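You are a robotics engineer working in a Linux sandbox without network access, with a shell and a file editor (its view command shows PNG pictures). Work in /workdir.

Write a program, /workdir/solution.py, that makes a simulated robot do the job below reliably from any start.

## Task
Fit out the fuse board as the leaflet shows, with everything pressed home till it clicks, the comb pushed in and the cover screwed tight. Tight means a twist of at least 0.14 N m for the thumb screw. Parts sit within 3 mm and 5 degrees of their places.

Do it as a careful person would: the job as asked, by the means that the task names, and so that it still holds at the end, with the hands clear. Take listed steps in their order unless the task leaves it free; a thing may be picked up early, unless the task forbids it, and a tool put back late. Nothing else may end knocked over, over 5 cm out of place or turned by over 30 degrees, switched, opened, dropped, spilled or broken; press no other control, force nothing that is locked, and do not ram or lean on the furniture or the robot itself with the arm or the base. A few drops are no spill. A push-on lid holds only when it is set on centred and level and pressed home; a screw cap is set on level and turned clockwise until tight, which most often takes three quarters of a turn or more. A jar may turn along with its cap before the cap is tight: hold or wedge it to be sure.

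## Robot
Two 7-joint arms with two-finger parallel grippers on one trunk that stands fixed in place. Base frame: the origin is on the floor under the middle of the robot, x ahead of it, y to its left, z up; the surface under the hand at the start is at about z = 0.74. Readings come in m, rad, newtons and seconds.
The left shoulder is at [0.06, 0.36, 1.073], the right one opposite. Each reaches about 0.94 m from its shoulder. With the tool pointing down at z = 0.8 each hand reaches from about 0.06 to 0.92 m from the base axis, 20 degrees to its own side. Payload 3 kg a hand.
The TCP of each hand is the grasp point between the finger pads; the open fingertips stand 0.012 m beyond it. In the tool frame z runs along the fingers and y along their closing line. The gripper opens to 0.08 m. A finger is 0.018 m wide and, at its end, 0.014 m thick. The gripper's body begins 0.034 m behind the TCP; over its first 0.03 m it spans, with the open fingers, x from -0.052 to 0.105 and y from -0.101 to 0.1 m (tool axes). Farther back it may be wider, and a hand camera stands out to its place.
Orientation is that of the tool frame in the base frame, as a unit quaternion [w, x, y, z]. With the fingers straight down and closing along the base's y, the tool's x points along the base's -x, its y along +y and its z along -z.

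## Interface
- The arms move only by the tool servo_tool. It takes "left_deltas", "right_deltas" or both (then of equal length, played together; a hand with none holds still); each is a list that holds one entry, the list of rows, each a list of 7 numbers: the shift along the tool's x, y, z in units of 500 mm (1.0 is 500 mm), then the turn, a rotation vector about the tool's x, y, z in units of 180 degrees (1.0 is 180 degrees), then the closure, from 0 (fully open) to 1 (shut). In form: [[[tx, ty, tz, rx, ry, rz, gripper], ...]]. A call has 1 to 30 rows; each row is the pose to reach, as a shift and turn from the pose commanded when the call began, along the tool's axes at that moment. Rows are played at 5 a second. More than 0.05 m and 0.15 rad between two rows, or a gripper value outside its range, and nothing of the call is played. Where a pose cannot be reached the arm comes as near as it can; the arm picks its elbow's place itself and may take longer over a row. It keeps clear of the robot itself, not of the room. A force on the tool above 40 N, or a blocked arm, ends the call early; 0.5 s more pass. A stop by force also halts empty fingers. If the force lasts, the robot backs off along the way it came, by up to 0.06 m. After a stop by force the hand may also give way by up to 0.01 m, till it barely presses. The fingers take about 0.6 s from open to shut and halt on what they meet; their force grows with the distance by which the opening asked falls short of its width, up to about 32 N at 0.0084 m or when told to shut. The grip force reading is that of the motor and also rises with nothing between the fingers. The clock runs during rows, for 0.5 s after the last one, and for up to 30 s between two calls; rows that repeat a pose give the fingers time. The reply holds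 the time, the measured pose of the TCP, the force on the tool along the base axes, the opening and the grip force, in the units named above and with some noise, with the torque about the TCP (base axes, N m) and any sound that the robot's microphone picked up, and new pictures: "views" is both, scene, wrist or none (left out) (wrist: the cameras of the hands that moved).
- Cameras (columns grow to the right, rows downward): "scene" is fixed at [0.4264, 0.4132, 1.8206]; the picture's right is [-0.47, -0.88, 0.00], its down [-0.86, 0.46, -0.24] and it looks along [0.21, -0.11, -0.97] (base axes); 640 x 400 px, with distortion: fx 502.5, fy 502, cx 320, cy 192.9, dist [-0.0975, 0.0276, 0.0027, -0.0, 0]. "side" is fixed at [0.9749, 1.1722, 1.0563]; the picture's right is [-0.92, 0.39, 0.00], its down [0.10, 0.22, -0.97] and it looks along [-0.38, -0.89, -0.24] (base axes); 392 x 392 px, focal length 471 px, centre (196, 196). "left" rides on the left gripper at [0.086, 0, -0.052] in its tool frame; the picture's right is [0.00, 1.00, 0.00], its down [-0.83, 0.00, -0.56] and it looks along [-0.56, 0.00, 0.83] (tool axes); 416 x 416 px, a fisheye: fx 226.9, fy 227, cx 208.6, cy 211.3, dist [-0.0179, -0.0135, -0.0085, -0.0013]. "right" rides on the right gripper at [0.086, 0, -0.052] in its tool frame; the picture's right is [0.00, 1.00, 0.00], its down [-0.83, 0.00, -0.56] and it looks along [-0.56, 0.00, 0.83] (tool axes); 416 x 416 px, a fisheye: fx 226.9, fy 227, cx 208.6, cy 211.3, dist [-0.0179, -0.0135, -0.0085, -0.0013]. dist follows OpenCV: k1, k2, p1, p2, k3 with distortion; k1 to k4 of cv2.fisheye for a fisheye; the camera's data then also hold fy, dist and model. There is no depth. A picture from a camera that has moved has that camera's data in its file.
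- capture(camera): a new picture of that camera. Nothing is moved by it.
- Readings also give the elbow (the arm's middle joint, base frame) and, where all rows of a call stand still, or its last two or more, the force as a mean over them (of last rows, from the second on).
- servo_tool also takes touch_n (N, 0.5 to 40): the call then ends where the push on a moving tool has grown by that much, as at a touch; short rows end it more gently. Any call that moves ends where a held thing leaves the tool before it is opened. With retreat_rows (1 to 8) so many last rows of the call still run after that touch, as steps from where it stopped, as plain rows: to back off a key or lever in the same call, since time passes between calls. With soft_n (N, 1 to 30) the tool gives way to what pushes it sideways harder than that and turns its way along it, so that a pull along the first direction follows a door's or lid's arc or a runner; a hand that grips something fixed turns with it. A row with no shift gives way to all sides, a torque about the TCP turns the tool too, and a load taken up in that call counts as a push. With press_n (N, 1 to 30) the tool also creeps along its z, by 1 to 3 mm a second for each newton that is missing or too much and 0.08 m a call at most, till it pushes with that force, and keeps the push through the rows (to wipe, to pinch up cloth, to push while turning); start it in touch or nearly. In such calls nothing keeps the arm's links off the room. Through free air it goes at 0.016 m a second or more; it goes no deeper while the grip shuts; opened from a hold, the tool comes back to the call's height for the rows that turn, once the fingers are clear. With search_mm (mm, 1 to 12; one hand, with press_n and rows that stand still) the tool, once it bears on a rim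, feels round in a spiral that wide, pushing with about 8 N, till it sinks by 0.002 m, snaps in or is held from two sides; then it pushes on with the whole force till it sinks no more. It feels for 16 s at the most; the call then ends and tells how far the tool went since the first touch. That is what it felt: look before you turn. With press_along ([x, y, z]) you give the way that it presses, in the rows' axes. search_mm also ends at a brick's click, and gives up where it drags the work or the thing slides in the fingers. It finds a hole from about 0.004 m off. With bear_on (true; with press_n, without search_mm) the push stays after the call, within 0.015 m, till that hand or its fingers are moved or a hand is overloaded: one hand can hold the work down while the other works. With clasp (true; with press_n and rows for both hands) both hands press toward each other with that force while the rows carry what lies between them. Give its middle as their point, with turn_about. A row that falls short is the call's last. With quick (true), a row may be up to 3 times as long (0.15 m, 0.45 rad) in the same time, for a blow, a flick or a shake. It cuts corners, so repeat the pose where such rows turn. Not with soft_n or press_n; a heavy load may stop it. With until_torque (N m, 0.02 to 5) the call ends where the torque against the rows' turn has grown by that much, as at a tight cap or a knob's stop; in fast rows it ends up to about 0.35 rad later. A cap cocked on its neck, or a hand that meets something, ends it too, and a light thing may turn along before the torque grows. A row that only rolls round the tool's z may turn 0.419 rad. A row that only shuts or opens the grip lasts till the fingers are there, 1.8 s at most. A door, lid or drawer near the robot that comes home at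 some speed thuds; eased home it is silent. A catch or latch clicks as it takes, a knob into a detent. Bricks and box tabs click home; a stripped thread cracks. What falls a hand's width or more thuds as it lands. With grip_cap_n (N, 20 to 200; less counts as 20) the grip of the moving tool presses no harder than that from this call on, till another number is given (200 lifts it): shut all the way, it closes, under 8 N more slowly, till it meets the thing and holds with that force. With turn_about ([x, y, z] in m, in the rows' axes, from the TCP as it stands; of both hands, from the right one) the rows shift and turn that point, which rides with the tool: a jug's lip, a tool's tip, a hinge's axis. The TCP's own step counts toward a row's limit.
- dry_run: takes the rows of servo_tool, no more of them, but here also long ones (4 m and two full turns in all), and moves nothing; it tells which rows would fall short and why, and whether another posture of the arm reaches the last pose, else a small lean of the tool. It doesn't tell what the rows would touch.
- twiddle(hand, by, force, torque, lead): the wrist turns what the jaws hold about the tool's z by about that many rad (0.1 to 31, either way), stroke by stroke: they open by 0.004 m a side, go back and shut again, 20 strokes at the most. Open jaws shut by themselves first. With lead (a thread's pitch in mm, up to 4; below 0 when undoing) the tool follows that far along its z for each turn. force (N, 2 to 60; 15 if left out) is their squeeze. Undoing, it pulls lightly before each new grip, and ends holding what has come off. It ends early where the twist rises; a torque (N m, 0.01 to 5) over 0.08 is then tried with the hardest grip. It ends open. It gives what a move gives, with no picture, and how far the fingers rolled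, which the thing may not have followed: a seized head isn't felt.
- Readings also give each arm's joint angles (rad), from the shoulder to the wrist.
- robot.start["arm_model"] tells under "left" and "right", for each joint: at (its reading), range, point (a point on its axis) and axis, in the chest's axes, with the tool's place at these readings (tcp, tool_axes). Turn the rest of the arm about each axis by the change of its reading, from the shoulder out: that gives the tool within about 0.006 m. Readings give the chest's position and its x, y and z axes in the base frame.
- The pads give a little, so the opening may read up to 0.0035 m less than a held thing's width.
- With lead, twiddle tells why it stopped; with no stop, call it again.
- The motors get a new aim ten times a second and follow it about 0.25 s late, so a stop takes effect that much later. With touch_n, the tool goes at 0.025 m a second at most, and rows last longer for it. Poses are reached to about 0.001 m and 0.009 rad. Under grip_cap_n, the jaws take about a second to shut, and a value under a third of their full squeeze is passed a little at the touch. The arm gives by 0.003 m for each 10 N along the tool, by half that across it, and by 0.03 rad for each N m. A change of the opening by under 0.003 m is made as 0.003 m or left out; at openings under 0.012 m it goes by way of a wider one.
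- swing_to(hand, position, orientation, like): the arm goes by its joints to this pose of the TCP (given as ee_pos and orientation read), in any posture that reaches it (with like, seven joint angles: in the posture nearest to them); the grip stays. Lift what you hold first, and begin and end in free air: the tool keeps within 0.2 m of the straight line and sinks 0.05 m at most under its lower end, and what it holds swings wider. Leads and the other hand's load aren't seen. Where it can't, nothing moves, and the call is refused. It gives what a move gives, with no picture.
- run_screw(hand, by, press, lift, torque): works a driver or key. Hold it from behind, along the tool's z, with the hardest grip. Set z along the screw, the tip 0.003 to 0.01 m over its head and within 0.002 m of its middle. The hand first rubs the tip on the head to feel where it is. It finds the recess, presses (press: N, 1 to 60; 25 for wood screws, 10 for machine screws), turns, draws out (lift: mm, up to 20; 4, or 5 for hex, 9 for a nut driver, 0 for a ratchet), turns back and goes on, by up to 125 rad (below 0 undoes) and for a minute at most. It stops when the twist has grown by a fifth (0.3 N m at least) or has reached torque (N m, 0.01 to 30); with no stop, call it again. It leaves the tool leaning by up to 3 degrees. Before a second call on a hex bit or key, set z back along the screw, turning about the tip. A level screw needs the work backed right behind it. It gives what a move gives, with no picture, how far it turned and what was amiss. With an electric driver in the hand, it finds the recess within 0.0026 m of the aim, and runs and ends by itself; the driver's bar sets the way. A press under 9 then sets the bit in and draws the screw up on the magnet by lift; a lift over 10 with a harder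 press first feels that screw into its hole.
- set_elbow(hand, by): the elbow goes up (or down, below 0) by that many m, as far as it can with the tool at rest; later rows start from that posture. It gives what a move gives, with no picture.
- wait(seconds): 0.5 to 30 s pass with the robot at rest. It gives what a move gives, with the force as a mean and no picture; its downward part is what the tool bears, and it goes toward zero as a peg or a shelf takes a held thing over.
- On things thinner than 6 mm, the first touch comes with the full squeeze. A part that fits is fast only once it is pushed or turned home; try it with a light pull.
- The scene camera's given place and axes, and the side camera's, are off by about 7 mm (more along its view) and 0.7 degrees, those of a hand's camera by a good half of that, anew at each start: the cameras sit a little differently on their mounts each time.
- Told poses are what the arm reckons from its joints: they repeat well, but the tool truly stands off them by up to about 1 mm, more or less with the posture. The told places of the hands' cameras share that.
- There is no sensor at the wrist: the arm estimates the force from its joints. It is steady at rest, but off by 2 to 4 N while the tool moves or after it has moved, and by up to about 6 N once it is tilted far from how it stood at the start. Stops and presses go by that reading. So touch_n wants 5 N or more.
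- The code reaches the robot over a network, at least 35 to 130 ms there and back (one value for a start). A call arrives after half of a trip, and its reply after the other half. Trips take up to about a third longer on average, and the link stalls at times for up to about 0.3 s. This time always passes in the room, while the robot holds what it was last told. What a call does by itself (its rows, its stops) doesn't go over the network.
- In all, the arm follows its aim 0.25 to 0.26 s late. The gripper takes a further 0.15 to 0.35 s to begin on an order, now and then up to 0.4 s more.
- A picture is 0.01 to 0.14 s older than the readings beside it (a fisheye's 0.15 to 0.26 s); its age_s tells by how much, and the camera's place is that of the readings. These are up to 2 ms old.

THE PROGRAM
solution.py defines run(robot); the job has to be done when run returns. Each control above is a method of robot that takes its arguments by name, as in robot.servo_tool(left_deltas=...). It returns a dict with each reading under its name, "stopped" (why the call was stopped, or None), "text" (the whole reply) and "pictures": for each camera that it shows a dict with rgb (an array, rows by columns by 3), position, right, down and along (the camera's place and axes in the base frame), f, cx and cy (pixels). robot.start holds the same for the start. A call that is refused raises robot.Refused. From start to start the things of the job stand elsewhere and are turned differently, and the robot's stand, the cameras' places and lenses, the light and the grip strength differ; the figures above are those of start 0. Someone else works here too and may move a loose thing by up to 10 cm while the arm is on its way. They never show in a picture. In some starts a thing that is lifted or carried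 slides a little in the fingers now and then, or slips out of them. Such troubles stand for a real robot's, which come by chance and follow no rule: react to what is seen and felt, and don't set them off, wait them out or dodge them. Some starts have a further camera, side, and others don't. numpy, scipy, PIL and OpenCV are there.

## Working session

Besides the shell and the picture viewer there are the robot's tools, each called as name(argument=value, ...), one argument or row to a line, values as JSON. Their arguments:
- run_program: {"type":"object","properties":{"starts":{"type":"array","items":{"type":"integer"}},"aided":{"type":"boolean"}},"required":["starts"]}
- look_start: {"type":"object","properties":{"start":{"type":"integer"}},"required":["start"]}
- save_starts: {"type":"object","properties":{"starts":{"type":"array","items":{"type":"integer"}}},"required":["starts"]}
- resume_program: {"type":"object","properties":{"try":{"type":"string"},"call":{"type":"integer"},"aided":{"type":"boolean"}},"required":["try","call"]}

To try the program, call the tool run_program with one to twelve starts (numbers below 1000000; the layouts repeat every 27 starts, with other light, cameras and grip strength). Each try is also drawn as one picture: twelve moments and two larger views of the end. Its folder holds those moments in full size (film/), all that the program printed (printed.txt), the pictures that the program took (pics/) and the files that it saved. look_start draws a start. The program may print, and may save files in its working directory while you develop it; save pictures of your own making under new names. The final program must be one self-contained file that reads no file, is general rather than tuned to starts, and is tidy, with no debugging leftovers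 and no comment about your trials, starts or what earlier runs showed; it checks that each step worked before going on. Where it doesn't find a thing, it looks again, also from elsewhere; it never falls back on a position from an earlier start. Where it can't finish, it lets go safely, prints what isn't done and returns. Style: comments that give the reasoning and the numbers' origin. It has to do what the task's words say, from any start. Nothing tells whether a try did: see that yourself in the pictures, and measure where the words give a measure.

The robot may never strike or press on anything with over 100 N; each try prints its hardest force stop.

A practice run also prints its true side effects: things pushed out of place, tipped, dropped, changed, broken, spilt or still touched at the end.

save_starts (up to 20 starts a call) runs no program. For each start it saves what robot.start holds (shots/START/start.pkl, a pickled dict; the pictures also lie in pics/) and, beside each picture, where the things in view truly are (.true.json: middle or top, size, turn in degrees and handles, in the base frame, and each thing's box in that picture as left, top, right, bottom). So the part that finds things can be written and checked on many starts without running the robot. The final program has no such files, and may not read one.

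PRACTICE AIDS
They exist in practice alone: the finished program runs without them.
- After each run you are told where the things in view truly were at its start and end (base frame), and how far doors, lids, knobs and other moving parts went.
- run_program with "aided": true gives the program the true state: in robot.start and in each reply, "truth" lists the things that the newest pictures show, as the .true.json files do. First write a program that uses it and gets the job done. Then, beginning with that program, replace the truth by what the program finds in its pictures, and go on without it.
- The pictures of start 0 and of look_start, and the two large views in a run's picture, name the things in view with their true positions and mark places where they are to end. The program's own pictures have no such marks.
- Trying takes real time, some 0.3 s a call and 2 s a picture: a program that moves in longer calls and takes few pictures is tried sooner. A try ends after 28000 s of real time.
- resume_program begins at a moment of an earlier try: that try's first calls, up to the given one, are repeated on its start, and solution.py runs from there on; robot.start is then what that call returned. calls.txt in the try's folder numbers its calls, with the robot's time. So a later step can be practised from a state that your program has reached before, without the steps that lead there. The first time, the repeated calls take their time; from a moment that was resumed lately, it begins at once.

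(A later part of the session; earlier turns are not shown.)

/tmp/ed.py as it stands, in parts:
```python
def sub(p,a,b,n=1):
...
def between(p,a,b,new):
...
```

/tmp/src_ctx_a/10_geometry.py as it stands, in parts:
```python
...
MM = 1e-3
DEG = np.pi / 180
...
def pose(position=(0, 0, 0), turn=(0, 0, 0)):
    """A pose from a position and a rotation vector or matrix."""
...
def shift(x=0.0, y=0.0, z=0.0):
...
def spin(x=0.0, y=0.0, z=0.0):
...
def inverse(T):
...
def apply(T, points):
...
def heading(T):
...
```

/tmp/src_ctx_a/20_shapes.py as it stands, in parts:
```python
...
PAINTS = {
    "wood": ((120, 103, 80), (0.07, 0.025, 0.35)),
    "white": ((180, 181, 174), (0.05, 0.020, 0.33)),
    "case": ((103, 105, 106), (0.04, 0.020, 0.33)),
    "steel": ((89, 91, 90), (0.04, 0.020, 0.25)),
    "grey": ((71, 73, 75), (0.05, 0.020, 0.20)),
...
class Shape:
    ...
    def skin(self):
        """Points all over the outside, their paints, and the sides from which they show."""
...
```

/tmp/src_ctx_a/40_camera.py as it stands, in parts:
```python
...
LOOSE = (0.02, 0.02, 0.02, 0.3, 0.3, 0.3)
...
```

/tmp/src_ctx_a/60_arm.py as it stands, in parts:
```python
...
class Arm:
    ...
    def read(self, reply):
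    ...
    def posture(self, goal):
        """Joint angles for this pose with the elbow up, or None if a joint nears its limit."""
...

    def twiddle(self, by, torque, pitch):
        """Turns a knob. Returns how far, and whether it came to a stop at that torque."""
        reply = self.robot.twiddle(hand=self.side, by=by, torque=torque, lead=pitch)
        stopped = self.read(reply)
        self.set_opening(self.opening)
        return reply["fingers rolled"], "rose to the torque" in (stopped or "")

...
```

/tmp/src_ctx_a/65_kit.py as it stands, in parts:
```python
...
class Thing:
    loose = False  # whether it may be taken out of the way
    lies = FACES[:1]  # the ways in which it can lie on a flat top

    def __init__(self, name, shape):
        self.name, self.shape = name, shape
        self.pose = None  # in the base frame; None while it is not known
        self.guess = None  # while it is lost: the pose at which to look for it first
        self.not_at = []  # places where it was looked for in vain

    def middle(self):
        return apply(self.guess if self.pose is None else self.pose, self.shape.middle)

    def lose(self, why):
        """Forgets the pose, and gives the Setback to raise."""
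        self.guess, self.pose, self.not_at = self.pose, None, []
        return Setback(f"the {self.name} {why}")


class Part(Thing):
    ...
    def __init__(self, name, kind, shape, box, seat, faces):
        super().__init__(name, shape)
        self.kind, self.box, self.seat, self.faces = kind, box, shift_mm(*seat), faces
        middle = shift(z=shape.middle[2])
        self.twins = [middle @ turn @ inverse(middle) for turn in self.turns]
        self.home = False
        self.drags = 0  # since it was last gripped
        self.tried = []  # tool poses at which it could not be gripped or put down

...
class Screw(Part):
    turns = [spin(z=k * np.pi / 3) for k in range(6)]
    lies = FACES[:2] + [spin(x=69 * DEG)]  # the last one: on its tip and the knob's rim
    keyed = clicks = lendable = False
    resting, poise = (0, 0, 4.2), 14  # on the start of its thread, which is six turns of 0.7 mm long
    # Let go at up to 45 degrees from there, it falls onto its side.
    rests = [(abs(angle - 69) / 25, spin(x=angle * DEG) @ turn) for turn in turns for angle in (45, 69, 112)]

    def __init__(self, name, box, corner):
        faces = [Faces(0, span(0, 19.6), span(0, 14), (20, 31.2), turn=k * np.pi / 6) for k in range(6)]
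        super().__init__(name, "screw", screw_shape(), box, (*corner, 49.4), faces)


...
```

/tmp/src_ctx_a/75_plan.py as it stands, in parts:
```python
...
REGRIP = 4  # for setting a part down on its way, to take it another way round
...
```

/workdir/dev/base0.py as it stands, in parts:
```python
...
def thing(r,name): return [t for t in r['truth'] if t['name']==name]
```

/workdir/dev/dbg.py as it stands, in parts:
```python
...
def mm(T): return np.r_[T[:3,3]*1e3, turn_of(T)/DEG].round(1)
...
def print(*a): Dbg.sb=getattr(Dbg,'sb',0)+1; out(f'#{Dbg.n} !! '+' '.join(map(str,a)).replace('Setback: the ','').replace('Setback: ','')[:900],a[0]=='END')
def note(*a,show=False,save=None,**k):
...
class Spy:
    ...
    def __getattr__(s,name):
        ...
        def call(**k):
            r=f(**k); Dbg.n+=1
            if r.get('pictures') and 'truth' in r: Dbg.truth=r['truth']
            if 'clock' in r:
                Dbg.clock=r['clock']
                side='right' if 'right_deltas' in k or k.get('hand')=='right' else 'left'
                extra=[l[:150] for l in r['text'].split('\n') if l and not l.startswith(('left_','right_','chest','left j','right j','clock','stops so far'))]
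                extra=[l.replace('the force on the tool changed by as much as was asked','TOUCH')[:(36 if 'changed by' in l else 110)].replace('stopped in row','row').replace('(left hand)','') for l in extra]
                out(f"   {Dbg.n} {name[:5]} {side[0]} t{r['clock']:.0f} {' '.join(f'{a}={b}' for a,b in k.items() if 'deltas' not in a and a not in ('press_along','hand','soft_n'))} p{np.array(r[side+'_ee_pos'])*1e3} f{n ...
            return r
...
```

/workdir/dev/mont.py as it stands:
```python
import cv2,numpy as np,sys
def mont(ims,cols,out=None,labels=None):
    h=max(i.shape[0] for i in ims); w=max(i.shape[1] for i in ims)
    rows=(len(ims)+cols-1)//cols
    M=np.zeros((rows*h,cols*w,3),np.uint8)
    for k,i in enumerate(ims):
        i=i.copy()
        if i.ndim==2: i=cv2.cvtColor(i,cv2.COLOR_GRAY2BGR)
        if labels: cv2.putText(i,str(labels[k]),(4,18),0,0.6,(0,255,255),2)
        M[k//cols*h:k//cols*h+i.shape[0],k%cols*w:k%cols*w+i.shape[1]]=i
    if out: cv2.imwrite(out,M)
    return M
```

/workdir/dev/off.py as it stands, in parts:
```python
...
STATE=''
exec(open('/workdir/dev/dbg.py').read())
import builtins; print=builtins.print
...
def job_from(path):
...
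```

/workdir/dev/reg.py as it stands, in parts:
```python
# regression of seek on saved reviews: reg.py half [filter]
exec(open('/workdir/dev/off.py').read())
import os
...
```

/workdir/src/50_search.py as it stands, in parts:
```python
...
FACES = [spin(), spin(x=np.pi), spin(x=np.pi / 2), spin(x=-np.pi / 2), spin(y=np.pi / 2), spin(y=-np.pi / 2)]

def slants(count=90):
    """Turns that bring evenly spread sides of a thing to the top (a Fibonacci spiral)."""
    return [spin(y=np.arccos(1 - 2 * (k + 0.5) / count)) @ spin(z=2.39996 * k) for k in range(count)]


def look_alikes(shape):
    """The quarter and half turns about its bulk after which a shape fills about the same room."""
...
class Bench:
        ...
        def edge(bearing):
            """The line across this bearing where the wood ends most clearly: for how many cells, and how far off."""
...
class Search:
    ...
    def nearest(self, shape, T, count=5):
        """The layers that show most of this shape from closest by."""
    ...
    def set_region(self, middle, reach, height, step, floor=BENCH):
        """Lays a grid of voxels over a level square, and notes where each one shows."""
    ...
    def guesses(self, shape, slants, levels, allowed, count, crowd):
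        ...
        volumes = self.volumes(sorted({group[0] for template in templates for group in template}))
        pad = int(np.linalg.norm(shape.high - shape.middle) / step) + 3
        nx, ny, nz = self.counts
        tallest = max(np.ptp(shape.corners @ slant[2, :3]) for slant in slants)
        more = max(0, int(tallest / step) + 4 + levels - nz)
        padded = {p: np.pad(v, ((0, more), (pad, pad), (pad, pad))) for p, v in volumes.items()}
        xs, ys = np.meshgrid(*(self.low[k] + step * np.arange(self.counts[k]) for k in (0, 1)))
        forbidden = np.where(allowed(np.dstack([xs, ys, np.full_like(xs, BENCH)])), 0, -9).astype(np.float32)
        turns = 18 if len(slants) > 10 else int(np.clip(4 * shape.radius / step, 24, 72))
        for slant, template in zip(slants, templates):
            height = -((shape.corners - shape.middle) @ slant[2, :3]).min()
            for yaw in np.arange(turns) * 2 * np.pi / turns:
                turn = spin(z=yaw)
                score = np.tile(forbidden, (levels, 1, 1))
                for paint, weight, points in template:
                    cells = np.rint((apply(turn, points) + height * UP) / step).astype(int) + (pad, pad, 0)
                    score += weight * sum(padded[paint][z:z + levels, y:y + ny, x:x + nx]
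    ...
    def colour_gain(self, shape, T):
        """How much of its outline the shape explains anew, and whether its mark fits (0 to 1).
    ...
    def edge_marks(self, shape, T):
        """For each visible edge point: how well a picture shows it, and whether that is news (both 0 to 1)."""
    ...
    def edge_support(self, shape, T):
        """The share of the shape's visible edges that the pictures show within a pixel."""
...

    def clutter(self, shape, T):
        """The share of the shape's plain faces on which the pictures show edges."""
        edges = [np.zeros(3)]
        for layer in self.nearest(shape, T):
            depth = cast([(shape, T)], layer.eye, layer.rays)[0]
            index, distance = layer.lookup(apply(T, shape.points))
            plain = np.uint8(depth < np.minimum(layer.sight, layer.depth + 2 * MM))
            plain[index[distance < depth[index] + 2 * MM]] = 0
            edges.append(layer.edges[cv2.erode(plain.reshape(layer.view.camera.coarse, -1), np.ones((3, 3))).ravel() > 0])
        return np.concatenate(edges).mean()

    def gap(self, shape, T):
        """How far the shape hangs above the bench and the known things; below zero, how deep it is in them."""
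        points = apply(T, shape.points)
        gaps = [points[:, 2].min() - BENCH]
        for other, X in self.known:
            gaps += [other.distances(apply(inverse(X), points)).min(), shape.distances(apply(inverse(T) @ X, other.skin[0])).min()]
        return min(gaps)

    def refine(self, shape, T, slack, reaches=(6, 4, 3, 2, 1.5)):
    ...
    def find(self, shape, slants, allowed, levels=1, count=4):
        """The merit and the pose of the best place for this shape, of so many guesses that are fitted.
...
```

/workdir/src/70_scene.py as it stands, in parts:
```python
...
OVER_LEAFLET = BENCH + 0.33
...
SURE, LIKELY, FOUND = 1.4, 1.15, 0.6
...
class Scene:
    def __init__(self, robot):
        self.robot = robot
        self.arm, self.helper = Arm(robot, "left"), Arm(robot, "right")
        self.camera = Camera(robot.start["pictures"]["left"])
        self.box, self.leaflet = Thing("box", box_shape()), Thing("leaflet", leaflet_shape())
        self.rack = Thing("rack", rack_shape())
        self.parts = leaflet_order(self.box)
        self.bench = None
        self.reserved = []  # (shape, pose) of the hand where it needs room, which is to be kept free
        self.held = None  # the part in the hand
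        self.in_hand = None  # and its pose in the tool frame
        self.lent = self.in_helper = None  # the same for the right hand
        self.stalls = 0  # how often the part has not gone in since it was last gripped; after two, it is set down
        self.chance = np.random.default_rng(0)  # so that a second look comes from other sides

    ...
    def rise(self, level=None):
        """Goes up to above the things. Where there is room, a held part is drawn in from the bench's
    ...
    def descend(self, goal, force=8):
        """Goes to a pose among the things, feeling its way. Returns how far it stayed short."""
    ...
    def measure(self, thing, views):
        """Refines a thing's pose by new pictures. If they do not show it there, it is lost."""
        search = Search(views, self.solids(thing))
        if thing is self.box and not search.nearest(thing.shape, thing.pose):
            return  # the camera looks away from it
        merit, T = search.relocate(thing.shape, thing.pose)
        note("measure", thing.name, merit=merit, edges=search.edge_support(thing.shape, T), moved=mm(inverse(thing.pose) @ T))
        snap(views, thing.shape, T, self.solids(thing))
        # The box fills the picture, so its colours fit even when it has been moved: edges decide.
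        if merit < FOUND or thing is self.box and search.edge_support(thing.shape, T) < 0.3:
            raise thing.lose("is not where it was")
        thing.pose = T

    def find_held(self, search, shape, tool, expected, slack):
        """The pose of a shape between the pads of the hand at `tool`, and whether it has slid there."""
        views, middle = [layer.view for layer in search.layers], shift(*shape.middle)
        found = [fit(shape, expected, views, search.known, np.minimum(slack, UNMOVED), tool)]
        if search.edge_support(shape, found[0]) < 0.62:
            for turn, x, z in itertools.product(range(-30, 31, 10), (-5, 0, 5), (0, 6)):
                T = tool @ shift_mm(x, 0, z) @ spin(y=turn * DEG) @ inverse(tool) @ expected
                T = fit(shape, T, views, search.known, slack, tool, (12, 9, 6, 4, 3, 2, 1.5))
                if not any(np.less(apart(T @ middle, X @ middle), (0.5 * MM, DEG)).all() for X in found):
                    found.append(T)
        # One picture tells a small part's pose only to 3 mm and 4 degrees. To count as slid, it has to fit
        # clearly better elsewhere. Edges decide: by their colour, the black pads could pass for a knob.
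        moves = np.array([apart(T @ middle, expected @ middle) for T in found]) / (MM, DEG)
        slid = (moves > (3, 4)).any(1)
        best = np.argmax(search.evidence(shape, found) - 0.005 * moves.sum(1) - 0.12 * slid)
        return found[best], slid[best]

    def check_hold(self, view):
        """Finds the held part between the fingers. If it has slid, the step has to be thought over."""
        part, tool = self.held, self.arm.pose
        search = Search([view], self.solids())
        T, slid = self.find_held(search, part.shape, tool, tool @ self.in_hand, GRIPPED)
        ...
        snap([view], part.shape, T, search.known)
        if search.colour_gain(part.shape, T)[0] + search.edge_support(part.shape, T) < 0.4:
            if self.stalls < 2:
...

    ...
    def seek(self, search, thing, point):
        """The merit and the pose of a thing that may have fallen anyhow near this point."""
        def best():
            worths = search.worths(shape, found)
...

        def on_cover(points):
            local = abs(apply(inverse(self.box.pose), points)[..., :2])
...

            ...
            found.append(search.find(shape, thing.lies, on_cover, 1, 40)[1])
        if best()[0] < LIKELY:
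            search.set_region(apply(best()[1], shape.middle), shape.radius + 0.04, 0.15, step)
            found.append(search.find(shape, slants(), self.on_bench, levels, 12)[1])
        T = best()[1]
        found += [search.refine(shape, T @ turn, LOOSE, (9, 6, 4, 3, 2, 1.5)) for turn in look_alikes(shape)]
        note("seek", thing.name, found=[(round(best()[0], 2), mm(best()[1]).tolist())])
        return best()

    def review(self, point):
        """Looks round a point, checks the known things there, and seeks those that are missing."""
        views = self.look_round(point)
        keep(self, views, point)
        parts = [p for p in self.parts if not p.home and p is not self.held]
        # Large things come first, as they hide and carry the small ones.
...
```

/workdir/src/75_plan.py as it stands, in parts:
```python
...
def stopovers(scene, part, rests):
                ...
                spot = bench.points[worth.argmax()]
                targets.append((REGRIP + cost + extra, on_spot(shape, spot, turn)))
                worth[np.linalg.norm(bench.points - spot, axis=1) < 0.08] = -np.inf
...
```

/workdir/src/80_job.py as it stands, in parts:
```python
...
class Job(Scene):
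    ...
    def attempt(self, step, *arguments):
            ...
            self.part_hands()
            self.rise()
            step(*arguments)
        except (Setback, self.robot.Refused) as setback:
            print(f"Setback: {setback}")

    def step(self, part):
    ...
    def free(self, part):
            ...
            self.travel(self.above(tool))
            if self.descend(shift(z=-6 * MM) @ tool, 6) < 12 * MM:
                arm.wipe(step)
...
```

```bash
cd /workdir; cat > /tmp/e3.py <<'EOF'
exec(open('/tmp/ed.py').read())
S='src/50_search.py'; C='src/70_scene.py'; K='src/65_kit.py'; J='src/80_job.py'; P='src/75_plan.py'; A='src/60_arm.py'
sub(C,'''        # One picture tells a small part's pose only to 3 mm and 4 degrees. To count as slid, it has to fit
        # clearly better elsewhere. Edges decide: by their colour, the black pads could pass for a knob.
''','''        # One picture tells a small part's pose only to 3 mm and 4 degrees, so beyond that it has to fit
        # clearly better. Edges decide: by their colour, the black pads could pass for a knob.
''')
sub(C,'- 0.12 * slid)','- 0.12 * slid * (shape.radius < 0.1))')
sub(C,'if search.colour_gain(part.shape, T)[0] + search.edge_support(part.shape, T) < 0.4:','''# A true pose has a third of its edges at least, and its colours explain something.
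        if search.edge_support(part.shape, T) + min(search.colour_gain(part.shape, T)[0], 0.1) < 0.27:''')
# seek: cover stays upright; look-alikes by clutter
between(C,'''        def best():''','''        def on_cover(''','''        def best(clutter=0):
            worths = search.worths(shape, found) - clutter
            # What is at rest neither hangs in the air nor is sunk into something.
            worths -= np.clip([(abs(search.gap(shape, T)) / MM - 2.5) / 25 for T in found], 0, 0.3)
            worths[0] += 0.08
            note("worths", found=[(round(m, 2), mm(T).tolist()) for m, T in zip(worths, found) if m > worths.max() - 0.25])
            return worths.max(), found[worths.argmax()]

''')
between(C,'''        if best()[0] < LIKELY:
            search.set_region(apply''','    def review(','''        if best()[0] < LIKELY:
            search.set_region(apply(best()[1], shape.middle), shape.radius + 0.04, 0.15, step)
            found.append(search.find(shape, thing.slants, self.on_bench, levels, 12)[1])
        merit, T = best()
        # On another side it may fill the same outline; then edges that it does not explain tell against it.
        found = [T] + [search.refine(shape, T @ turn, LOOSE, (9, 6, 4, 3, 2, 1.5)) for turn in look_alikes(shape)
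                       if len(thing.lies) > 1 or turn[2, 2] > 0]
        clutter = np.array([search.clutter(shape, T) for T in found])
        other, T = best(0.7 * (clutter - clutter[0]))
        note("seek", thing.name, found=[(round(merit, 2), mm(found[0]).tolist()), (round(other, 2), mm(T).tolist())])
        return merit, T

''')
sub(K,'''    lies = FACES
    turns''','''    lies = FACES
    slants = slants(90)  # the ways in which it can lean on something
    turns''')
sub(K,'''    lies = FACES[:1]
    clicks = lendable''','''    lies, slants = FACES[:1], slants(700)[:36]  # it is too flat to turn over: up to 26 degrees
    clicks = lendable''')
sub(S,'def slants(count=90):','def slants(count):')
sub(S,'turns = 18 if len(slants) > 10 else','turns = 18 if len(slants) > 40 else')
# screw
sub(K,'''    lies = FACES[:2] + [spin(x=69 * DEG)]  # the last one: on its tip and the knob's rim
''','''    lies = FACES[:3]  # the knob outweighs the shank, so on its side it lies level
''')
sub(K,'''    # Let go at up to 45 degrees from there, it falls onto its side.
    rests = [(abs(angle - 69) / 25, spin(x=angle * DEG) @ turn) for turn in turns for angle in (45, 69, 112)]
''','''    # It cannot be stood up on the bench, so a stopover only gives it another place and heading.
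    rests = [(5 + abs(angle - 90) / 25, spin(x=angle * DEG) @ turn) for turn in turns for angle in (60, 90, 112)]
''')
sub(K,'''        self.tried = []  # tool''','''        self.stopovers = 0  # how often it has been set down on its way
        self.tried = []  # tool''')
sub(P,'''targets.append((REGRIP + cost + extra, on_spot''','''targets.append((REGRIP + part.stopovers + cost + extra, on_spot''')
sub(J,'''        self.stalls = 0
        if np.trace(tilt)''','''        self.stalls, part.stopovers = 0, part.stopovers + 1
        if np.trace(tilt)''')
# measure: the newest picture must show it too
sub(C,'''        # The box fills the picture, so its colours fit even when it has been moved: edges decide.
        if merit < FOUND or thing is self.box and search.edge_support(thing.shape, T) < 0.3:
            raise''','''        # Someone may have moved it between the pictures, so the newest one has to show it by itself.
        search.layers = search.layers[-1:]
        note("newest", merit=search.merit(thing.shape, T), edges=search.edge_support(thing.shape, T), sees=len(search.nearest(thing.shape, T)))
        # The box fills the picture, so its colours fit even when it has been moved: edges decide.
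        if merit < FOUND or search.nearest(thing.shape, T) and (
                search.edge_support(thing.shape, T) < 0.27 if thing is self.box else search.merit(thing.shape, T) < 0.8 * FOUND):
            raise''')
# elbow
sub(A,'''    def twiddle(self''','''    def lift_elbow(self):
        """The arm picks its elbow's place itself, which may creep aside till a joint is at its limit."""
        joints = self.posture(self.pose)
        if joints is not None and abs(joints[2] - self.joints[2]) > 0.5:
            self.read(self.robot.swing_to(hand=self.side, position=self.pose[:3, 3].tolist(), like=joints.tolist(),
                                          orientation=np.roll(Rotation.from_matrix(self.pose[:3, :3]).as_quat(), 1).tolist()))

    def twiddle(self''')
sub('dev/dbg.py',''' o{r[side+'_opening']*1e3:.1f} {extra''',''' o{r[side+'_opening']*1e3:.1f} j{np.array(r[side+'_joint angles'])[[2,4,6]]} {extra''')
EOF
python /tmp/e3.py; grep -n "j[0-9\[]" -c runs/029_start13/log.txt; sed -n 1,3p runs/029_start13/calls.txt | cut -c1-300; ls runs/029_start13 | grep -v -E "^fit_|^review_|^state_"; export OMP_NUM_THREADS=1 OPENBLAS_NUM_THREADS=1; (timeout 560 python dev/reg.py 0 "comb|cover" & timeout 560 python dev/reg.py 1 "comb|cover"; wait)
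```

```text
0
1 1.3 s servo_tool
2 4.8 s servo_tool
3 6.2 s servo_tool
calls.txt
film
film.png
log.txt
pics
printed.txt
solution.py
DIFF 024_10:386 cover old 1.18 new 1.18 d0 a180 t9
DIFF 024_10:523 cover old 1.19 new 1.19 d0 a180 t18
DIFF 024_22:320 cover old 1.03 new 1.38 d15 a180 t15
same 024_22:330 cover old 1.41 new 1.17 d0 a0 t9
same 024_9:395 cover old 1.43 new 1.32 d0 a0 t9
same 024_6:053 comb old 1.23 new 1.23 d0 a0 t14
same 028_24:180 comb old 1.57 new 1.57 d1 a1 t3
same 029_11:353 cover old 1.71 new 1.67 d0 a0 t3
same 024_9:418 cover old 1.49 new 1.32 d0 a0 t8
same 028_8:469 comb old 1.53 new 1.54 d0 a0 t3
DIFF 029_13:330 comb old 1.37 new 1.18 d10 a148 t8
DIFF 029_13:295 comb old 1.63 new 1.32 d12 a179 t9
DIFF 029_13:494 cover old 1.12 new 0.49 d14 a180 t16
same 029_13:480 cover old 1.37 new 1.24 d0 a0 t7
same 029_16:287 comb old 1.34 new 1.34 d0 a0 t9
DIFF 029_17:288 comb old 1.26 new 1.25 d10 a129 t9
same 029_17:442 cover old 1.62 new 1.60 d0 a0 t2
same 029_2:294 comb old 1.53 new 1.30 d0 a3 t10
DIFF 029_17:303 comb old 1.30 new 1.22 d10 a127 t15
same 029_25:356 cover old 1.63 new 1.59 d0 a0 t6
same 029_2:285 comb old 1.49 new 1.21 d1 a2 t11
same 029_25:302 comb old 1.60 new 1.60 d0 a0 t3
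same 029_25:403 cover old 1.49 new 1.32 d0 a0 t10
```

```bash
cd /workdir; cat dev/regv.py; python dev/regv.py 024_10:386 024_10:523 024_22:320 029_13:494 029_2:285 029_2:294; cat > /tmp/c2.py <<'EOF'
exec(open('/workdir/dev/off.py').read())
VERBOSE=True
for f in sys.argv[1:]:
    job,V,st=job_from(glob.glob(f'runs/{f.split(":")[0].replace("_","_start")}/review_0{f.split(":")[1]}.pkl')[0]); job.look_round=lambda point:V; job.review(st['point'])
EOF
python /tmp/c2.py 024_10:386 029_2:285 029_13:494 | grep -E "seek|worths" | cut -c1-420
```

```text
import sys,cv2; sys.path.insert(0,'/workdir/dev'); from mont import mont
ids=sys.argv[1:]
mont([cv2.imread(f'/tmp/reg/{i}.png') for i in ids],4,'/tmp/v.png',ids)
#386 worths found=[(np.float64(0.36), [837.0, 180.1, 740.0, -0.0, -0.0, -134.7])]
#386 worths found=[(np.float64(1.18), [739.9, 275.6, 791.0, -5.6, 12.5, -137.9])]
#386 worths found=[(np.float64(1.18), [739.9, 275.6, 791.0, -5.6, 12.5, -137.9])]
#386 worths found=[(np.float64(1.18), [739.9, 275.6, 791.0, -5.6, 12.5, -137.9])]
#386 worths found=[(np.float64(1.26), [739.9, 275.6, 791.0, -5.6, 12.5, -137.9]), (np.float64(1.18), [740.0, 275.6, 791.0, -5.6, 12.5, -137.9])]
#386 seek cover found=[(np.float64(1.18), [739.9, 275.6, 791.0, -5.6, 12.5, -137.9]), (np.float64(1.26), [739.9, 275.6, 791.0, -5.6, 12.5, -137.9])]
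#285 worths found=[(np.float64(1.02), [671.6, 298.0, 749.5, -33.1, 107.8, -107.8])]
#285 worths found=[(np.float64(1.02), [671.6, 298.0, 749.5, -33.1, 107.8, -107.8]), (np.float64(1.21), [669.7, 295.8, 758.8, -29.4, 92.7, -119.0])]
#285 worths found=[(np.float64(1.02), [671.6, 298.0, 749.5, -33.1, 107.8, -107.8]), (np.float64(1.21), [669.7, 295.8, 758.8, -29.4, 92.7, -119.0])]
#285 worths found=[(np.float64(1.02), [671.6, 298.0, 749.5, -33.1, 107.8, -107.8]), (np.float64(1.21), [669.7, 295.8, 758.8, -29.4, 92.7, -119.0])]
#285 worths found=[(np.float64(1.23), [669.7, 295.8, 758.8, -29.4, 92.7, -119.0]), (np.float64(1.18), [669.2, 296.0, 759.7, -30.1, 95.6, -117.2]), (np.float64(1.07), [668.2, 298.5, 770.5, 71.6, 22.8, 28.8]), (np.float64(1.08), [676.8, 285.8, 774.8, 37.7, -124.5, -91.8]), (np.float64(1.18), [678.0, 283.1, 762.8, -98.2, -29.5, 25.3]), (np.float64(1.06), [676.3, 285.4, 762.0, 8.2, -23.0, -143.7]), (np.float64(1.07), [67
#285 seek comb found=[(np.float64(1.21), [669.7, 295.8, 758.8, -29.4, 92.7, -119.0]), (np.float64(1.23), [669.7, 295.8, 758.8, -29.4, 92.7, -119.0])]
#494 worths found=[(np.float64(0.49), [794.7, 357.4, 780.9, -20.4, 0.0, -131.6])]
#494 worths found=[(np.float64(0.49), [794.7, 357.4, 780.9, -20.4, 0.0, -131.6]), (np.float64(0.48), [794.3, 356.8, 780.9, -19.8, 0.1, -131.6])]
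#494 worths found=[(np.float64(0.49), [794.7, 357.4, 780.9, -20.4, 0.0, -131.6]), (np.float64(0.48), [794.3, 356.8, 780.9, -19.8, 0.1, -131.6])]
#494 worths found=[(np.float64(0.49), [794.7, 357.4, 780.9, -20.4, 0.0, -131.6]), (np.float64(0.48), [794.3, 356.8, 780.9, -19.8, 0.1, -131.6])]
#494 worths found=[(np.float64(0.49), [794.7, 357.4, 780.9, -20.4, 0.0, -131.6]), (np.float64(0.48), [794.3, 356.8, 780.9, -19.8, 0.1, -131.6]), (np.float64(0.49), [794.7, 357.4, 781.0, -20.4, 0.0, -131.7])]
#494 worths found=[(np.float64(0.57), [794.7, 357.4, 781.0, -20.4, 0.0, -131.7]), (np.float64(0.49), [794.7, 357.3, 780.9, -20.4, 0.0, -131.6])]
#494 seek cover found=[(np.float64(0.49), [794.7, 357.4, 781.0, -20.4, 0.0, -131.7]), (np.float64(0.57), [794.7, 357.4, 781.0, -20.4, 0.0, -131.7])]
```

View /tmp/v.png

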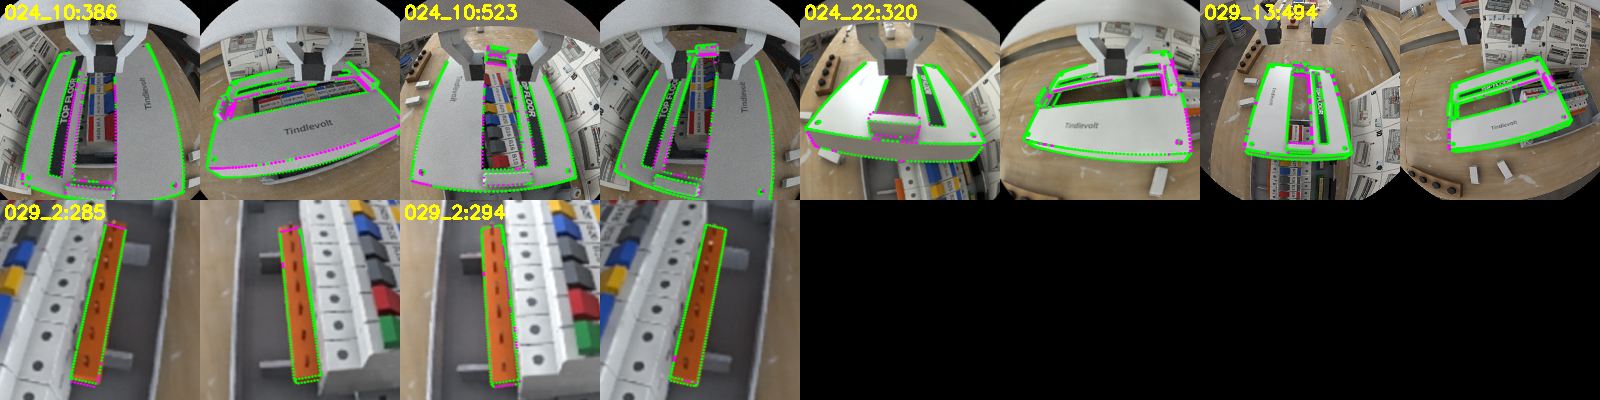

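```bash
cd /workdir; sed -n 1,116p src/30_parts.py; grep -n -B2 -A32 "^PAINTS" src/20_shapes.py; grep -n "mark" src/20_shapes.py
```

```text
# --------------------------------------------------------------------------------------
# The kit. Sizes are in millimetres and come from fitting these solids to close pictures.
# Each part's origin is the middle of its foot. The box has x along its rail, y to its back.
# --------------------------------------------------------------------------------------

PITCH = 17.8  # of the ways on the rail
CORNERS = [(-118, 83), (118, -83), (118, 83), (-118, -83)]  # screw posts, crosswise
RACK_HOLES = (-63, -21, 21, 63)
SIDES = (-1, 1)


def way(number):
    return (number - 6.5) * PITCH


def box_shape():
    solids = [block((-130, 130), (-95, 95), (0, 4), "case"),
              block((-130, 130), (-95, -92), (0, 33.5), "case"),
              block((-130, 130), (92, 95), (0, 8.5), "case"),
              block((-22.3, 22.3), (92, 95), (0, 33.5), "case"),
              block((-107.4, 107.4), (-17.7, 17.7), (1, 11.3), "steel")]
    for side, colour in zip(SIDES, ("blue", "green")):
        solids += [block((side * 130, side * 127), (-95, 95), (0, 33.5), "case"),
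                   block((side * 77.7, side * 130), (92, 95), (0, 33.5), "case"),
                   block((side * 107.4, side * 112), (-15, 15), (0.1, 23.2), "case")]
        for end in SIDES:
            x = side * 52
            solids += [block(span(x, 92.8), (66 + end * 10.1, 66 + end * 6), (1, 7), colour),
                       block((x + end * 46.4, x + end * 42.5), span(66, 20.2), (1, 7), colour)]
    for x, y in CORNERS:
        solids += [block(span(x, 16.4), span(y, 16.4), (0.1, 54), "case"),
                   disc(x, y, 7.1, (1, 62), "case"), disc(x, y, 3.2, inlay(62), "brass", 8)]
    solids += [block(span(way(k), 9.8), span(0, 4.7), inlay(11.3), "black") for k in range(1, 13)]
    solids += [block(span(x, 4.2), (-78, -43.3), (1, 25.4), "case") for x in (-35.7, 53.4)]
    return Shape(solids, 4)


def breaker_shape(colour, ways):
    width = ways * PITCH - 0.35
    toggle = [(-14.6, 67.4), (0.8, 67.4), (-9.9, 75.3), (-16.7, 75.3)]
    solids = [block(span(0, width), (-41, 41), (5.5, 49.3), "white"),
              block(span(0, width), (-22.4, 22.4), (49.3, 67.4), "white"),
              prism(toggle, 0, *span(0, width - 4.5), colour),
              block(span(0, width - 2.3), (14.3, 20.2), inlay(67.4), colour)]
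    for end in SIDES:
        solids.append(block(span(0, width), (end * 17.9, end * 41), (0, 5.5), "white"))
        for x in (np.arange(ways) - (ways - 1) / 2) * PITCH:
            solids += [disc(x, end * 32, 2.7, inlay(49.3), "grey", 8),
                       block(span(x, 9), (end * 40.5, end * 41.01), (24.6, 31.2), "grey")]
    return Shape(solids, 2.5, colour)


def bar_shape(colour):
    return Shape([block(span(0, 85), span(0, 12), (0, 15), colour),
                  block(span(0, 80.3), span(0, 8.2), (1, 22.5), "brass")], 2, colour)


def plate_shape():
    return Shape([block(span(0, 55), span(0, 5), (0, 25.5), "black")]
                 + [block(span(0, 64), (s * 1.85, s * 5.5), (0, 25.5), "black") for s in SIDES], 2)


def comb_shape():
    return Shape([block(span(0, 123.5), (-10.1, -2.4), (0, 16), "orange")]
                 + [block(span(k * PITCH, 3.6), (-9, 9.5), (6.7, 9.3), "copper") for k in range(-3, 4)], 2)


def plug_shape():
    return Shape([block(span(0, 17.1), span(0, 44.5), (0, 17), "white"),
                  block(span(0, 17.1), span(0, 51.6), (5, 7), "white")], 1.5)


def cover_shape():
    solids = []
    for s in SIDES:
        solids += [block((-130, 130), (s * 22.6, s * 95), (28, 31), "white"),
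                   block((s * 107.2, s * 130), (-95, 95), (28, 31), "white"),
                   block((s * 127, s * 130), (-95, 95), (0, 31), "white"),
                   block((-130, 130), (s * 92, s * 95), (0, 31), "white"),
                   block((s * 113, s * 124.7), (-21, 21), (31, 47), "white")]
    solids += [disc(x, y, 2.6, inlay(31), "black", 8) for x, y in CORNERS]
    return Shape(solids + [block(span(0, 213.6), (35.3, 52.5), inlay(31), "label")], 4, "label")


def screw_shape():
    return Shape([disc(0, 0, 2, (0, 21), "steel", 8), disc(0, 0, 9.8, (20, 31.2), "black", 16)], 1.5)


def rack_shape(screws=()):
    """The block that the screws stand in. It is nearly the bench's colour: their knobs show it."""
    knobs = [disc(x, 0, 9.8, (25.2, 36.4), "black") for x in screws]
    return Shape([block(span(0, 164), span(0, 44), (0, 20.6), "block")] + knobs, mark="black" if knobs else None)


def leaflet_shape():
    """A board of 424 x 300 mm that leans back by 28 degrees, with the room for its prop."""
    back, top = 300 * np.sin(28 * DEG), 300 * np.cos(28 * DEG)
    return Shape([prism([(0, 0), (4, 0), (back + 4, top), (back, top + 2)], 0, -212, 212, "paper")], 8)


@functools.lru_cache(maxsize=None)
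def hand_shape(opening, with_camera=True):
    """The gripper in its tool frame: the task's figures, and the other camera's view of it."""
    solids = [block((-32, 32), (-102, 102), (-126, -34), "white"),
              block((-53, -30), (-18, 18), (-86, -40), "black"),
              block((30, 106), (-18, 18), (-96, -44), "black") if with_camera else
              block((30, 70), (-18, 18), (-96, -60), "black"),
              disc(0, 0, 48, (-260, -100), "white")]
    half = opening / 2
    for side in SIDES:
        finger = [(half, -36), (half + 26.5, -36), (half + 26.5, -20), (half + 14.5, 12), (half, 12)]
        outline = [(side * y, z) for y, z in finger][::side]
        solids.append(prism(outline, 0, -9.2, 9.2, "black"))
    return Shape(solids, 3)
5-# Median RGB of each material in the hand camera's pictures, once the bench's wood is scaled
6-# to its value here, and the spread of its warmth, greenness and brightness (see `tint`).
7:PAINTS = {
8-    "wood": ((120, 103, 80), (0.07, 0.025, 0.35)),
9-    "white": ((180, 181, 174), (0.05, 0.020, 0.33)),
10-    "case": ((103, 105, 106), (0.04, 0.020, 0.33)),
11-    "steel": ((89, 91, 90), (0.04, 0.020, 0.25)),
12-    "grey": ((71, 73, 75), (0.05, 0.020, 0.20)),
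13-    "black": ((33, 33, 32), (0.09, 0.030, 0.28)),
14-    "blue": ((38, 67, 128), (0.35, 0.070, 0.30)),
15-    "green": ((44, 99, 59), (0.18, 0.180, 0.30)),
16-    "red": ((137, 40, 41), (0.25, 0.140, 0.28)),
17-    "yellow": ((171, 128, 26), (0.45, 0.180, 0.28)),
18-    "orange": ((182, 85, 28), (0.30, 0.100, 0.30)),
19-    "copper": ((96, 55, 31), (0.20, 0.050, 0.35)),
20-    "brass": ((94, 81, 56), (0.28, 0.090, 0.33)),
21-    "block": ((118, 86, 58), (0.08, 0.030, 0.30)),
22-}
23-# These two carry print, so they may show any colour and any edge.
24:PAINTS.update(paper=PAINTS["white"], label=PAINTS["black"])
25-PAINT = {name: i for i, name in enumerate(PAINTS)}
26-PRINTED = PAINT["paper"], PAINT["label"]
27-RGB, SPREAD = (np.array(column, np.float32) for column in zip(*PAINTS.values()))
28-LOG_RGB = np.log(RGB + 10)
29-NOTHING = -1
30-
31-
32-def prism(outline, axis, low, high, paint, sharp=True):
33-    """A convex counter-clockwise outline drawn out along an axis (0, 1 or 2).
34-
35-    The outline is in the two axes that follow that axis. Without `sharp`, the outline stands
36-    for a round one, whose lengthwise edges only count where they form the silhouette.
37-    """
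38-    a = np.asarray(outline, float) * MM
39-    b = np.roll(a, -1, 0)
40-    order = np.argsort([(axis + 1) % 3, (axis + 2) % 3, axis])
41-
42-    def lift(flat, level):
43-        return np.c_[flat, np.full(len(flat), level)][:, order]
44-
45-    side = unit(np.c_[b[:, 1] - a[:, 1], a[:, 0] - b[:, 0]])
46-    normals = np.r_[lift(side, 0), [-np.eye(3)[axis], np.eye(3)[axis]]]
47-    offsets = np.r_[(side * a).sum(1), -low * MM, high * MM]
48-    starts = np.r_[lift(a, low * MM), lift(a, high * MM), lift(a, low * MM)]
49-    ends = np.r_[lift(b, low * MM), lift(b, high * MM), lift(a, high * MM)]
50-    if not sharp:
51-        starts, ends = starts[:-len(a)], ends[:-len(a)]
52-    return normals, offsets, starts, ends, PAINT[paint]
53-
54-
55-def block(xs, ys, zs, paint):
56-    (x0, x1), (y0, y1) = sorted(xs), sorted(ys)
83:    `mark` is the paint that tells the shape from others of the same form.
86:    def __init__(self, solids, step=3.0, mark=None):
87:        self.solids, self.mark = solids, PAINT.get(mark)
```

```bash
cd /workdir; python - <<'EOF'
exec(open('/tmp/ed.py').read())
sub('src/20_shapes.py','''# These two carry print, so they may show any colour and any edge.
PAINTS.update(paper=PAINTS["white"], label=PAINTS["black"])''','''# These two carry print, so they may show any colour and any edge. The label is black, but glossy.
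PAINTS.update(paper=PAINTS["white"], label=((45, 45, 44), (0.09, 0.030, 0.5)))''')
EOF
cat > /tmp/c1.py <<'EOF'
exec(open('/workdir/dev/off.py').read())
for f,name in (('029_start2/review_0285','comb'),('029_start2/review_0294','comb'),('029_start13/review_0494','cover')):
    job,V,st=job_from(f'runs/{f}.pkl'); thing=[p for p in job.parts if p.name==name][0]; shape=thing.shape
    job.look_round=lambda point:V; res={}; seek=job.seek
    def spy(search,t,point):
        r=seek(search,t,point)
        if t is thing:
            P=[r[1]]+[search.refine(shape,r[1]@turn,LOOSE,(9,6,4,3,2,1.5)) for turn in look_alikes(shape)]
            W=search.worths(shape,P); seen=set()
            for T,w in zip(P,W):
                e=search.edge_marks(shape,T); B=inverse(job.box.pose)@T
                print(f[4:],'up',(T[2,:3]).round(1),(apply(B,shape.skin[0].mean(0))*1e3).round(),f'w{w:.2f} gain{search.colour_gain(shape,T)[0]:.2f} s{e[0].mean():.2f} n{e.shape[1]} gap{search.gap(shape,T)*1e3:.0f} clutter{search.clutter(shape,T):.2f}')
        return r
    job.seek=spy; job.review(st['point'])
EOF
python /tmp/c1.py
```

```text
start2/review_0285 up [ 0.  -1.   0.2] [  4. -51.  26.] w1.20 gain0.80 s0.69 n588 gap-4 clutter0.75
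start2/review_0285 up [ 0.  -1.   0.2] [  4. -51.  26.] w1.20 gain0.80 s0.70 n550 gap-3 clutter0.75
start2/review_0285 up [-0.   1.   0.3] [  3. -51.  27.] w0.99 gain0.65 s0.43 n1043 gap-4 clutter0.56
start2/review_0285 up [ 0.   1.  -0.3] [  4. -50.  27.] w0.99 gain0.64 s0.43 n1041 gap-4 clutter0.57
start2/review_0285 up [-0.  -1.  -0.2] [  4. -50.  26.] w1.20 gain0.80 s0.70 n549 gap-3 clutter0.75
start2/review_0285 up [-0.   0.3  0.9] [  4. -52.  27.] w1.00 gain0.66 s0.36 n846 gap-5 clutter0.50
start2/review_0285 up [-0.  -0.2  1. ] [  3. -47.  24.] w0.77 gain0.52 s0.29 n849 gap-3 clutter0.84
start2/review_0285 up [ 0.  -0.2 -1. ] [  3. -47.  24.] w0.77 gain0.53 s0.28 n844 gap-3 clutter0.80
start2/review_0285 up [ 0.   0.3 -0.9] [  4. -52.  28.] w1.00 gain0.65 s0.35 n842 gap-5 clutter0.49
start2/review_0294 up [ 0.  -1.   0.2] [  5. -51.  29.] w1.21 gain0.78 s0.73 n608 gap-1 clutter0.73
start2/review_0294 up [ 0.  -1.   0.2] [  5. -51.  29.] w1.21 gain0.78 s0.74 n555 gap-1 clutter0.73
start2/review_0294 up [-0.   1.   0.2] [  4. -51.  31.] w1.02 gain0.67 s0.42 n1014 gap-1 clutter0.50
start2/review_0294 up [ 0.   1.  -0.2] [  4. -51.  30.] w1.00 gain0.65 s0.44 n1060 gap-2 clutter0.47
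start2/review_0294 up [-0.  -1.  -0.2] [  5. -50.  29.] w1.21 gain0.78 s0.74 n555 gap-1 clutter0.73
start2/review_0294 up [-0.   0.3  1. ] [  5. -53.  30.] w0.98 gain0.64 s0.35 n864 gap-5 clutter0.50
start2/review_0294 up [ 0.  -0.1  1. ] [  4. -47.  27.] w0.76 gain0.52 s0.30 n912 gap-3 clutter0.73
start2/review_0294 up [-0.  -0.1 -1. ] [  4. -48.  27.] w0.76 gain0.53 s0.29 n955 gap-4 clutter0.73
start2/review_0294 up [ 0.   0.3 -1. ] [  5. -53.  30.] w0.98 gain0.64 s0.34 n865 gap-5 clutter0.49
start13/review_0494 up [ 0.3 -0.1  1. ] [-166.   11.   66.] w1.31 gain0.71 s0.70 n3082 gap-3 clutter0.14
start13/review_0494 up [ 0.3 -0.1  1. ] [-166.   11.   66.] w1.31 gain0.71 s0.70 n3082 gap-3 clutter0.14
start13/review_0494 up [-0.3  0.1  1. ] [-166.   13.   66.] w0.19 gain0.56 s0.63 n3082 gap-3 clutter0.28
start13/review_0494 up [ 0.3  0.  -1. ] [-163.   11.   55.] w0.95 gain0.65 s0.31 n2274 gap-9 clutter0.35
start13/review_0494 up [-0.2  0.  -1. ] [-164.   10.   58.] w0.92 gain0.64 s0.27 n2285 gap-8 clutter0.36
```

```bash
cd /workdir; cat > /tmp/e4.py <<'EOF'
exec(open('/tmp/ed.py').read())
S='src/50_search.py'; C='src/70_scene.py'; K='src/65_kit.py'; J='src/80_job.py'; P='src/75_plan.py'; A='src/60_arm.py'
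between(S,'    def clutter(','    def gap(','')
sub(C,'def best(clutter=0):','def best():')
sub(C,'search.worths(shape, found) - clutter','search.worths(shape, found)')
between(C,'        merit, T = best()\n','    def review(','''        # On another side it may fill the same outline.
        T = best()[1]
        found += [search.refine(shape, T @ turn, LOOSE, (9, 6, 4, 3, 2, 1.5)) for turn in look_alikes(shape)
                  if len(thing.lies) > 1 or turn[2, 2] > 0]
        note("seek", thing.name, found=[(round(float(best()[0]), 2), mm(best()[1]).tolist())])
        return best()

''')
sub(C,'''            note("worths", found=[(round(m, 2), mm(T).tolist()) for m, T in zip(worths, found) if m > worths.max() - 0.25])
''','')
sub(J,'''            if self.descend(shift(z=-6 * MM) @ tool, 6) < 12 * MM:''','''            # An early touch is on something else or, if that happens again, on a part that lies otherwise.
            if self.descend(shift(z=-6 * MM) @ tool, 6) < (6 + 6 * min(part.drags, 3)) * MM:''')
sub(J,'''            self.rise()
            step(*arguments)''','''            self.rise()
            if self.arm.is_twisted():
                self.rise(OVER_LEAFLET)
                self.arm.untwist()
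            step(*arguments)''')
between(A,'    def lift_elbow(','    def twiddle(','''    def is_twisted(self):
        """The arm picks its elbow's place itself, which may creep aside till a joint is at its limit."""
        joints = self.posture(self.pose)
        return joints is not None and abs(joints[2] - self.joints[2]) > 0.7

    def untwist(self):
        self.read(self.robot.swing_to(hand=self.side, position=self.pose[:3, 3].tolist(), like=self.posture(self.pose).tolist(),
                                      orientation=np.roll(Rotation.from_matrix(self.pose[:3, :3]).as_quat(), 1).tolist()))

''')
sub(J,'''            if self.arm.is_twisted():
                self.rise(OVER_LEAFLET)
                self.arm.untwist()
''','''            note("twist", j=self.arm.joints, want=self.arm.posture(self.arm.pose))
''')
EOF
python /tmp/e4.py; cat dev/m1.py; python dev/mk.py dev/m1.py; cat dev/lg.sh dev/ev.sh
```

```text
def setup(job): pass
#!/bin/bash
# lg.sh run from to [all]
d=$(ls -d runs/$1* | head -1)
awk -v a=$2 -v b=$3 -v all=$4 '{n=$1; sub("#","",n); if (n+0>=a && n+0<=b && (all!="" || substr($0,1,1)=="#")) print}' $d/log.txt | sed -E 's/np\.float(64|32)\(([^)]*)\)/\2/g; s/array\(//g; s/ +/ /g; s/\[ /[/g; s/-?0\.([] ,])/0\1/g; s/merit=/m/; s/edges=/e/; s/moved=//' | cut -c1-${W:-170}
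#!/bin/bash
# ev.sh run from to : events only
W=400 dev/lg.sh $1 $2 $3 | grep -v -E "measure|review |STATE|found [a-z]+ |^#[0-9]+ hold |HOME|gripped|pressed clicked=True|lowered proud=-?[01]\." | python3 -c "
import sys,re
for l in sys.stdin:
    l=l.strip()
    if ' seek ' in l:
        f=re.findall(r'\((-?[\d.]+), \[([^\]]*)\]',l); b=max(f,key=lambda x:float(x[0])) if f else ('','')
        l=l.split('found=')[0]+' '.join(x[0] for x in f)+' ['+b[1]+']'
    l=re.sub(r'(\d)\.\d\b(?=[ ,\]])',r'\1',l) if 'seek' not in l else re.sub(r'(\d\d)\.\d\b',r'\1',l)
    l=re.sub(r'(\d)\. ',r'\1 ',l).replace(' ,',',').replace(', ',' ').replace('blanking ','').replace('breaker','brk').replace('hold=','').replace(' None)',')')
    print(l[:${W:-120}])
"
```

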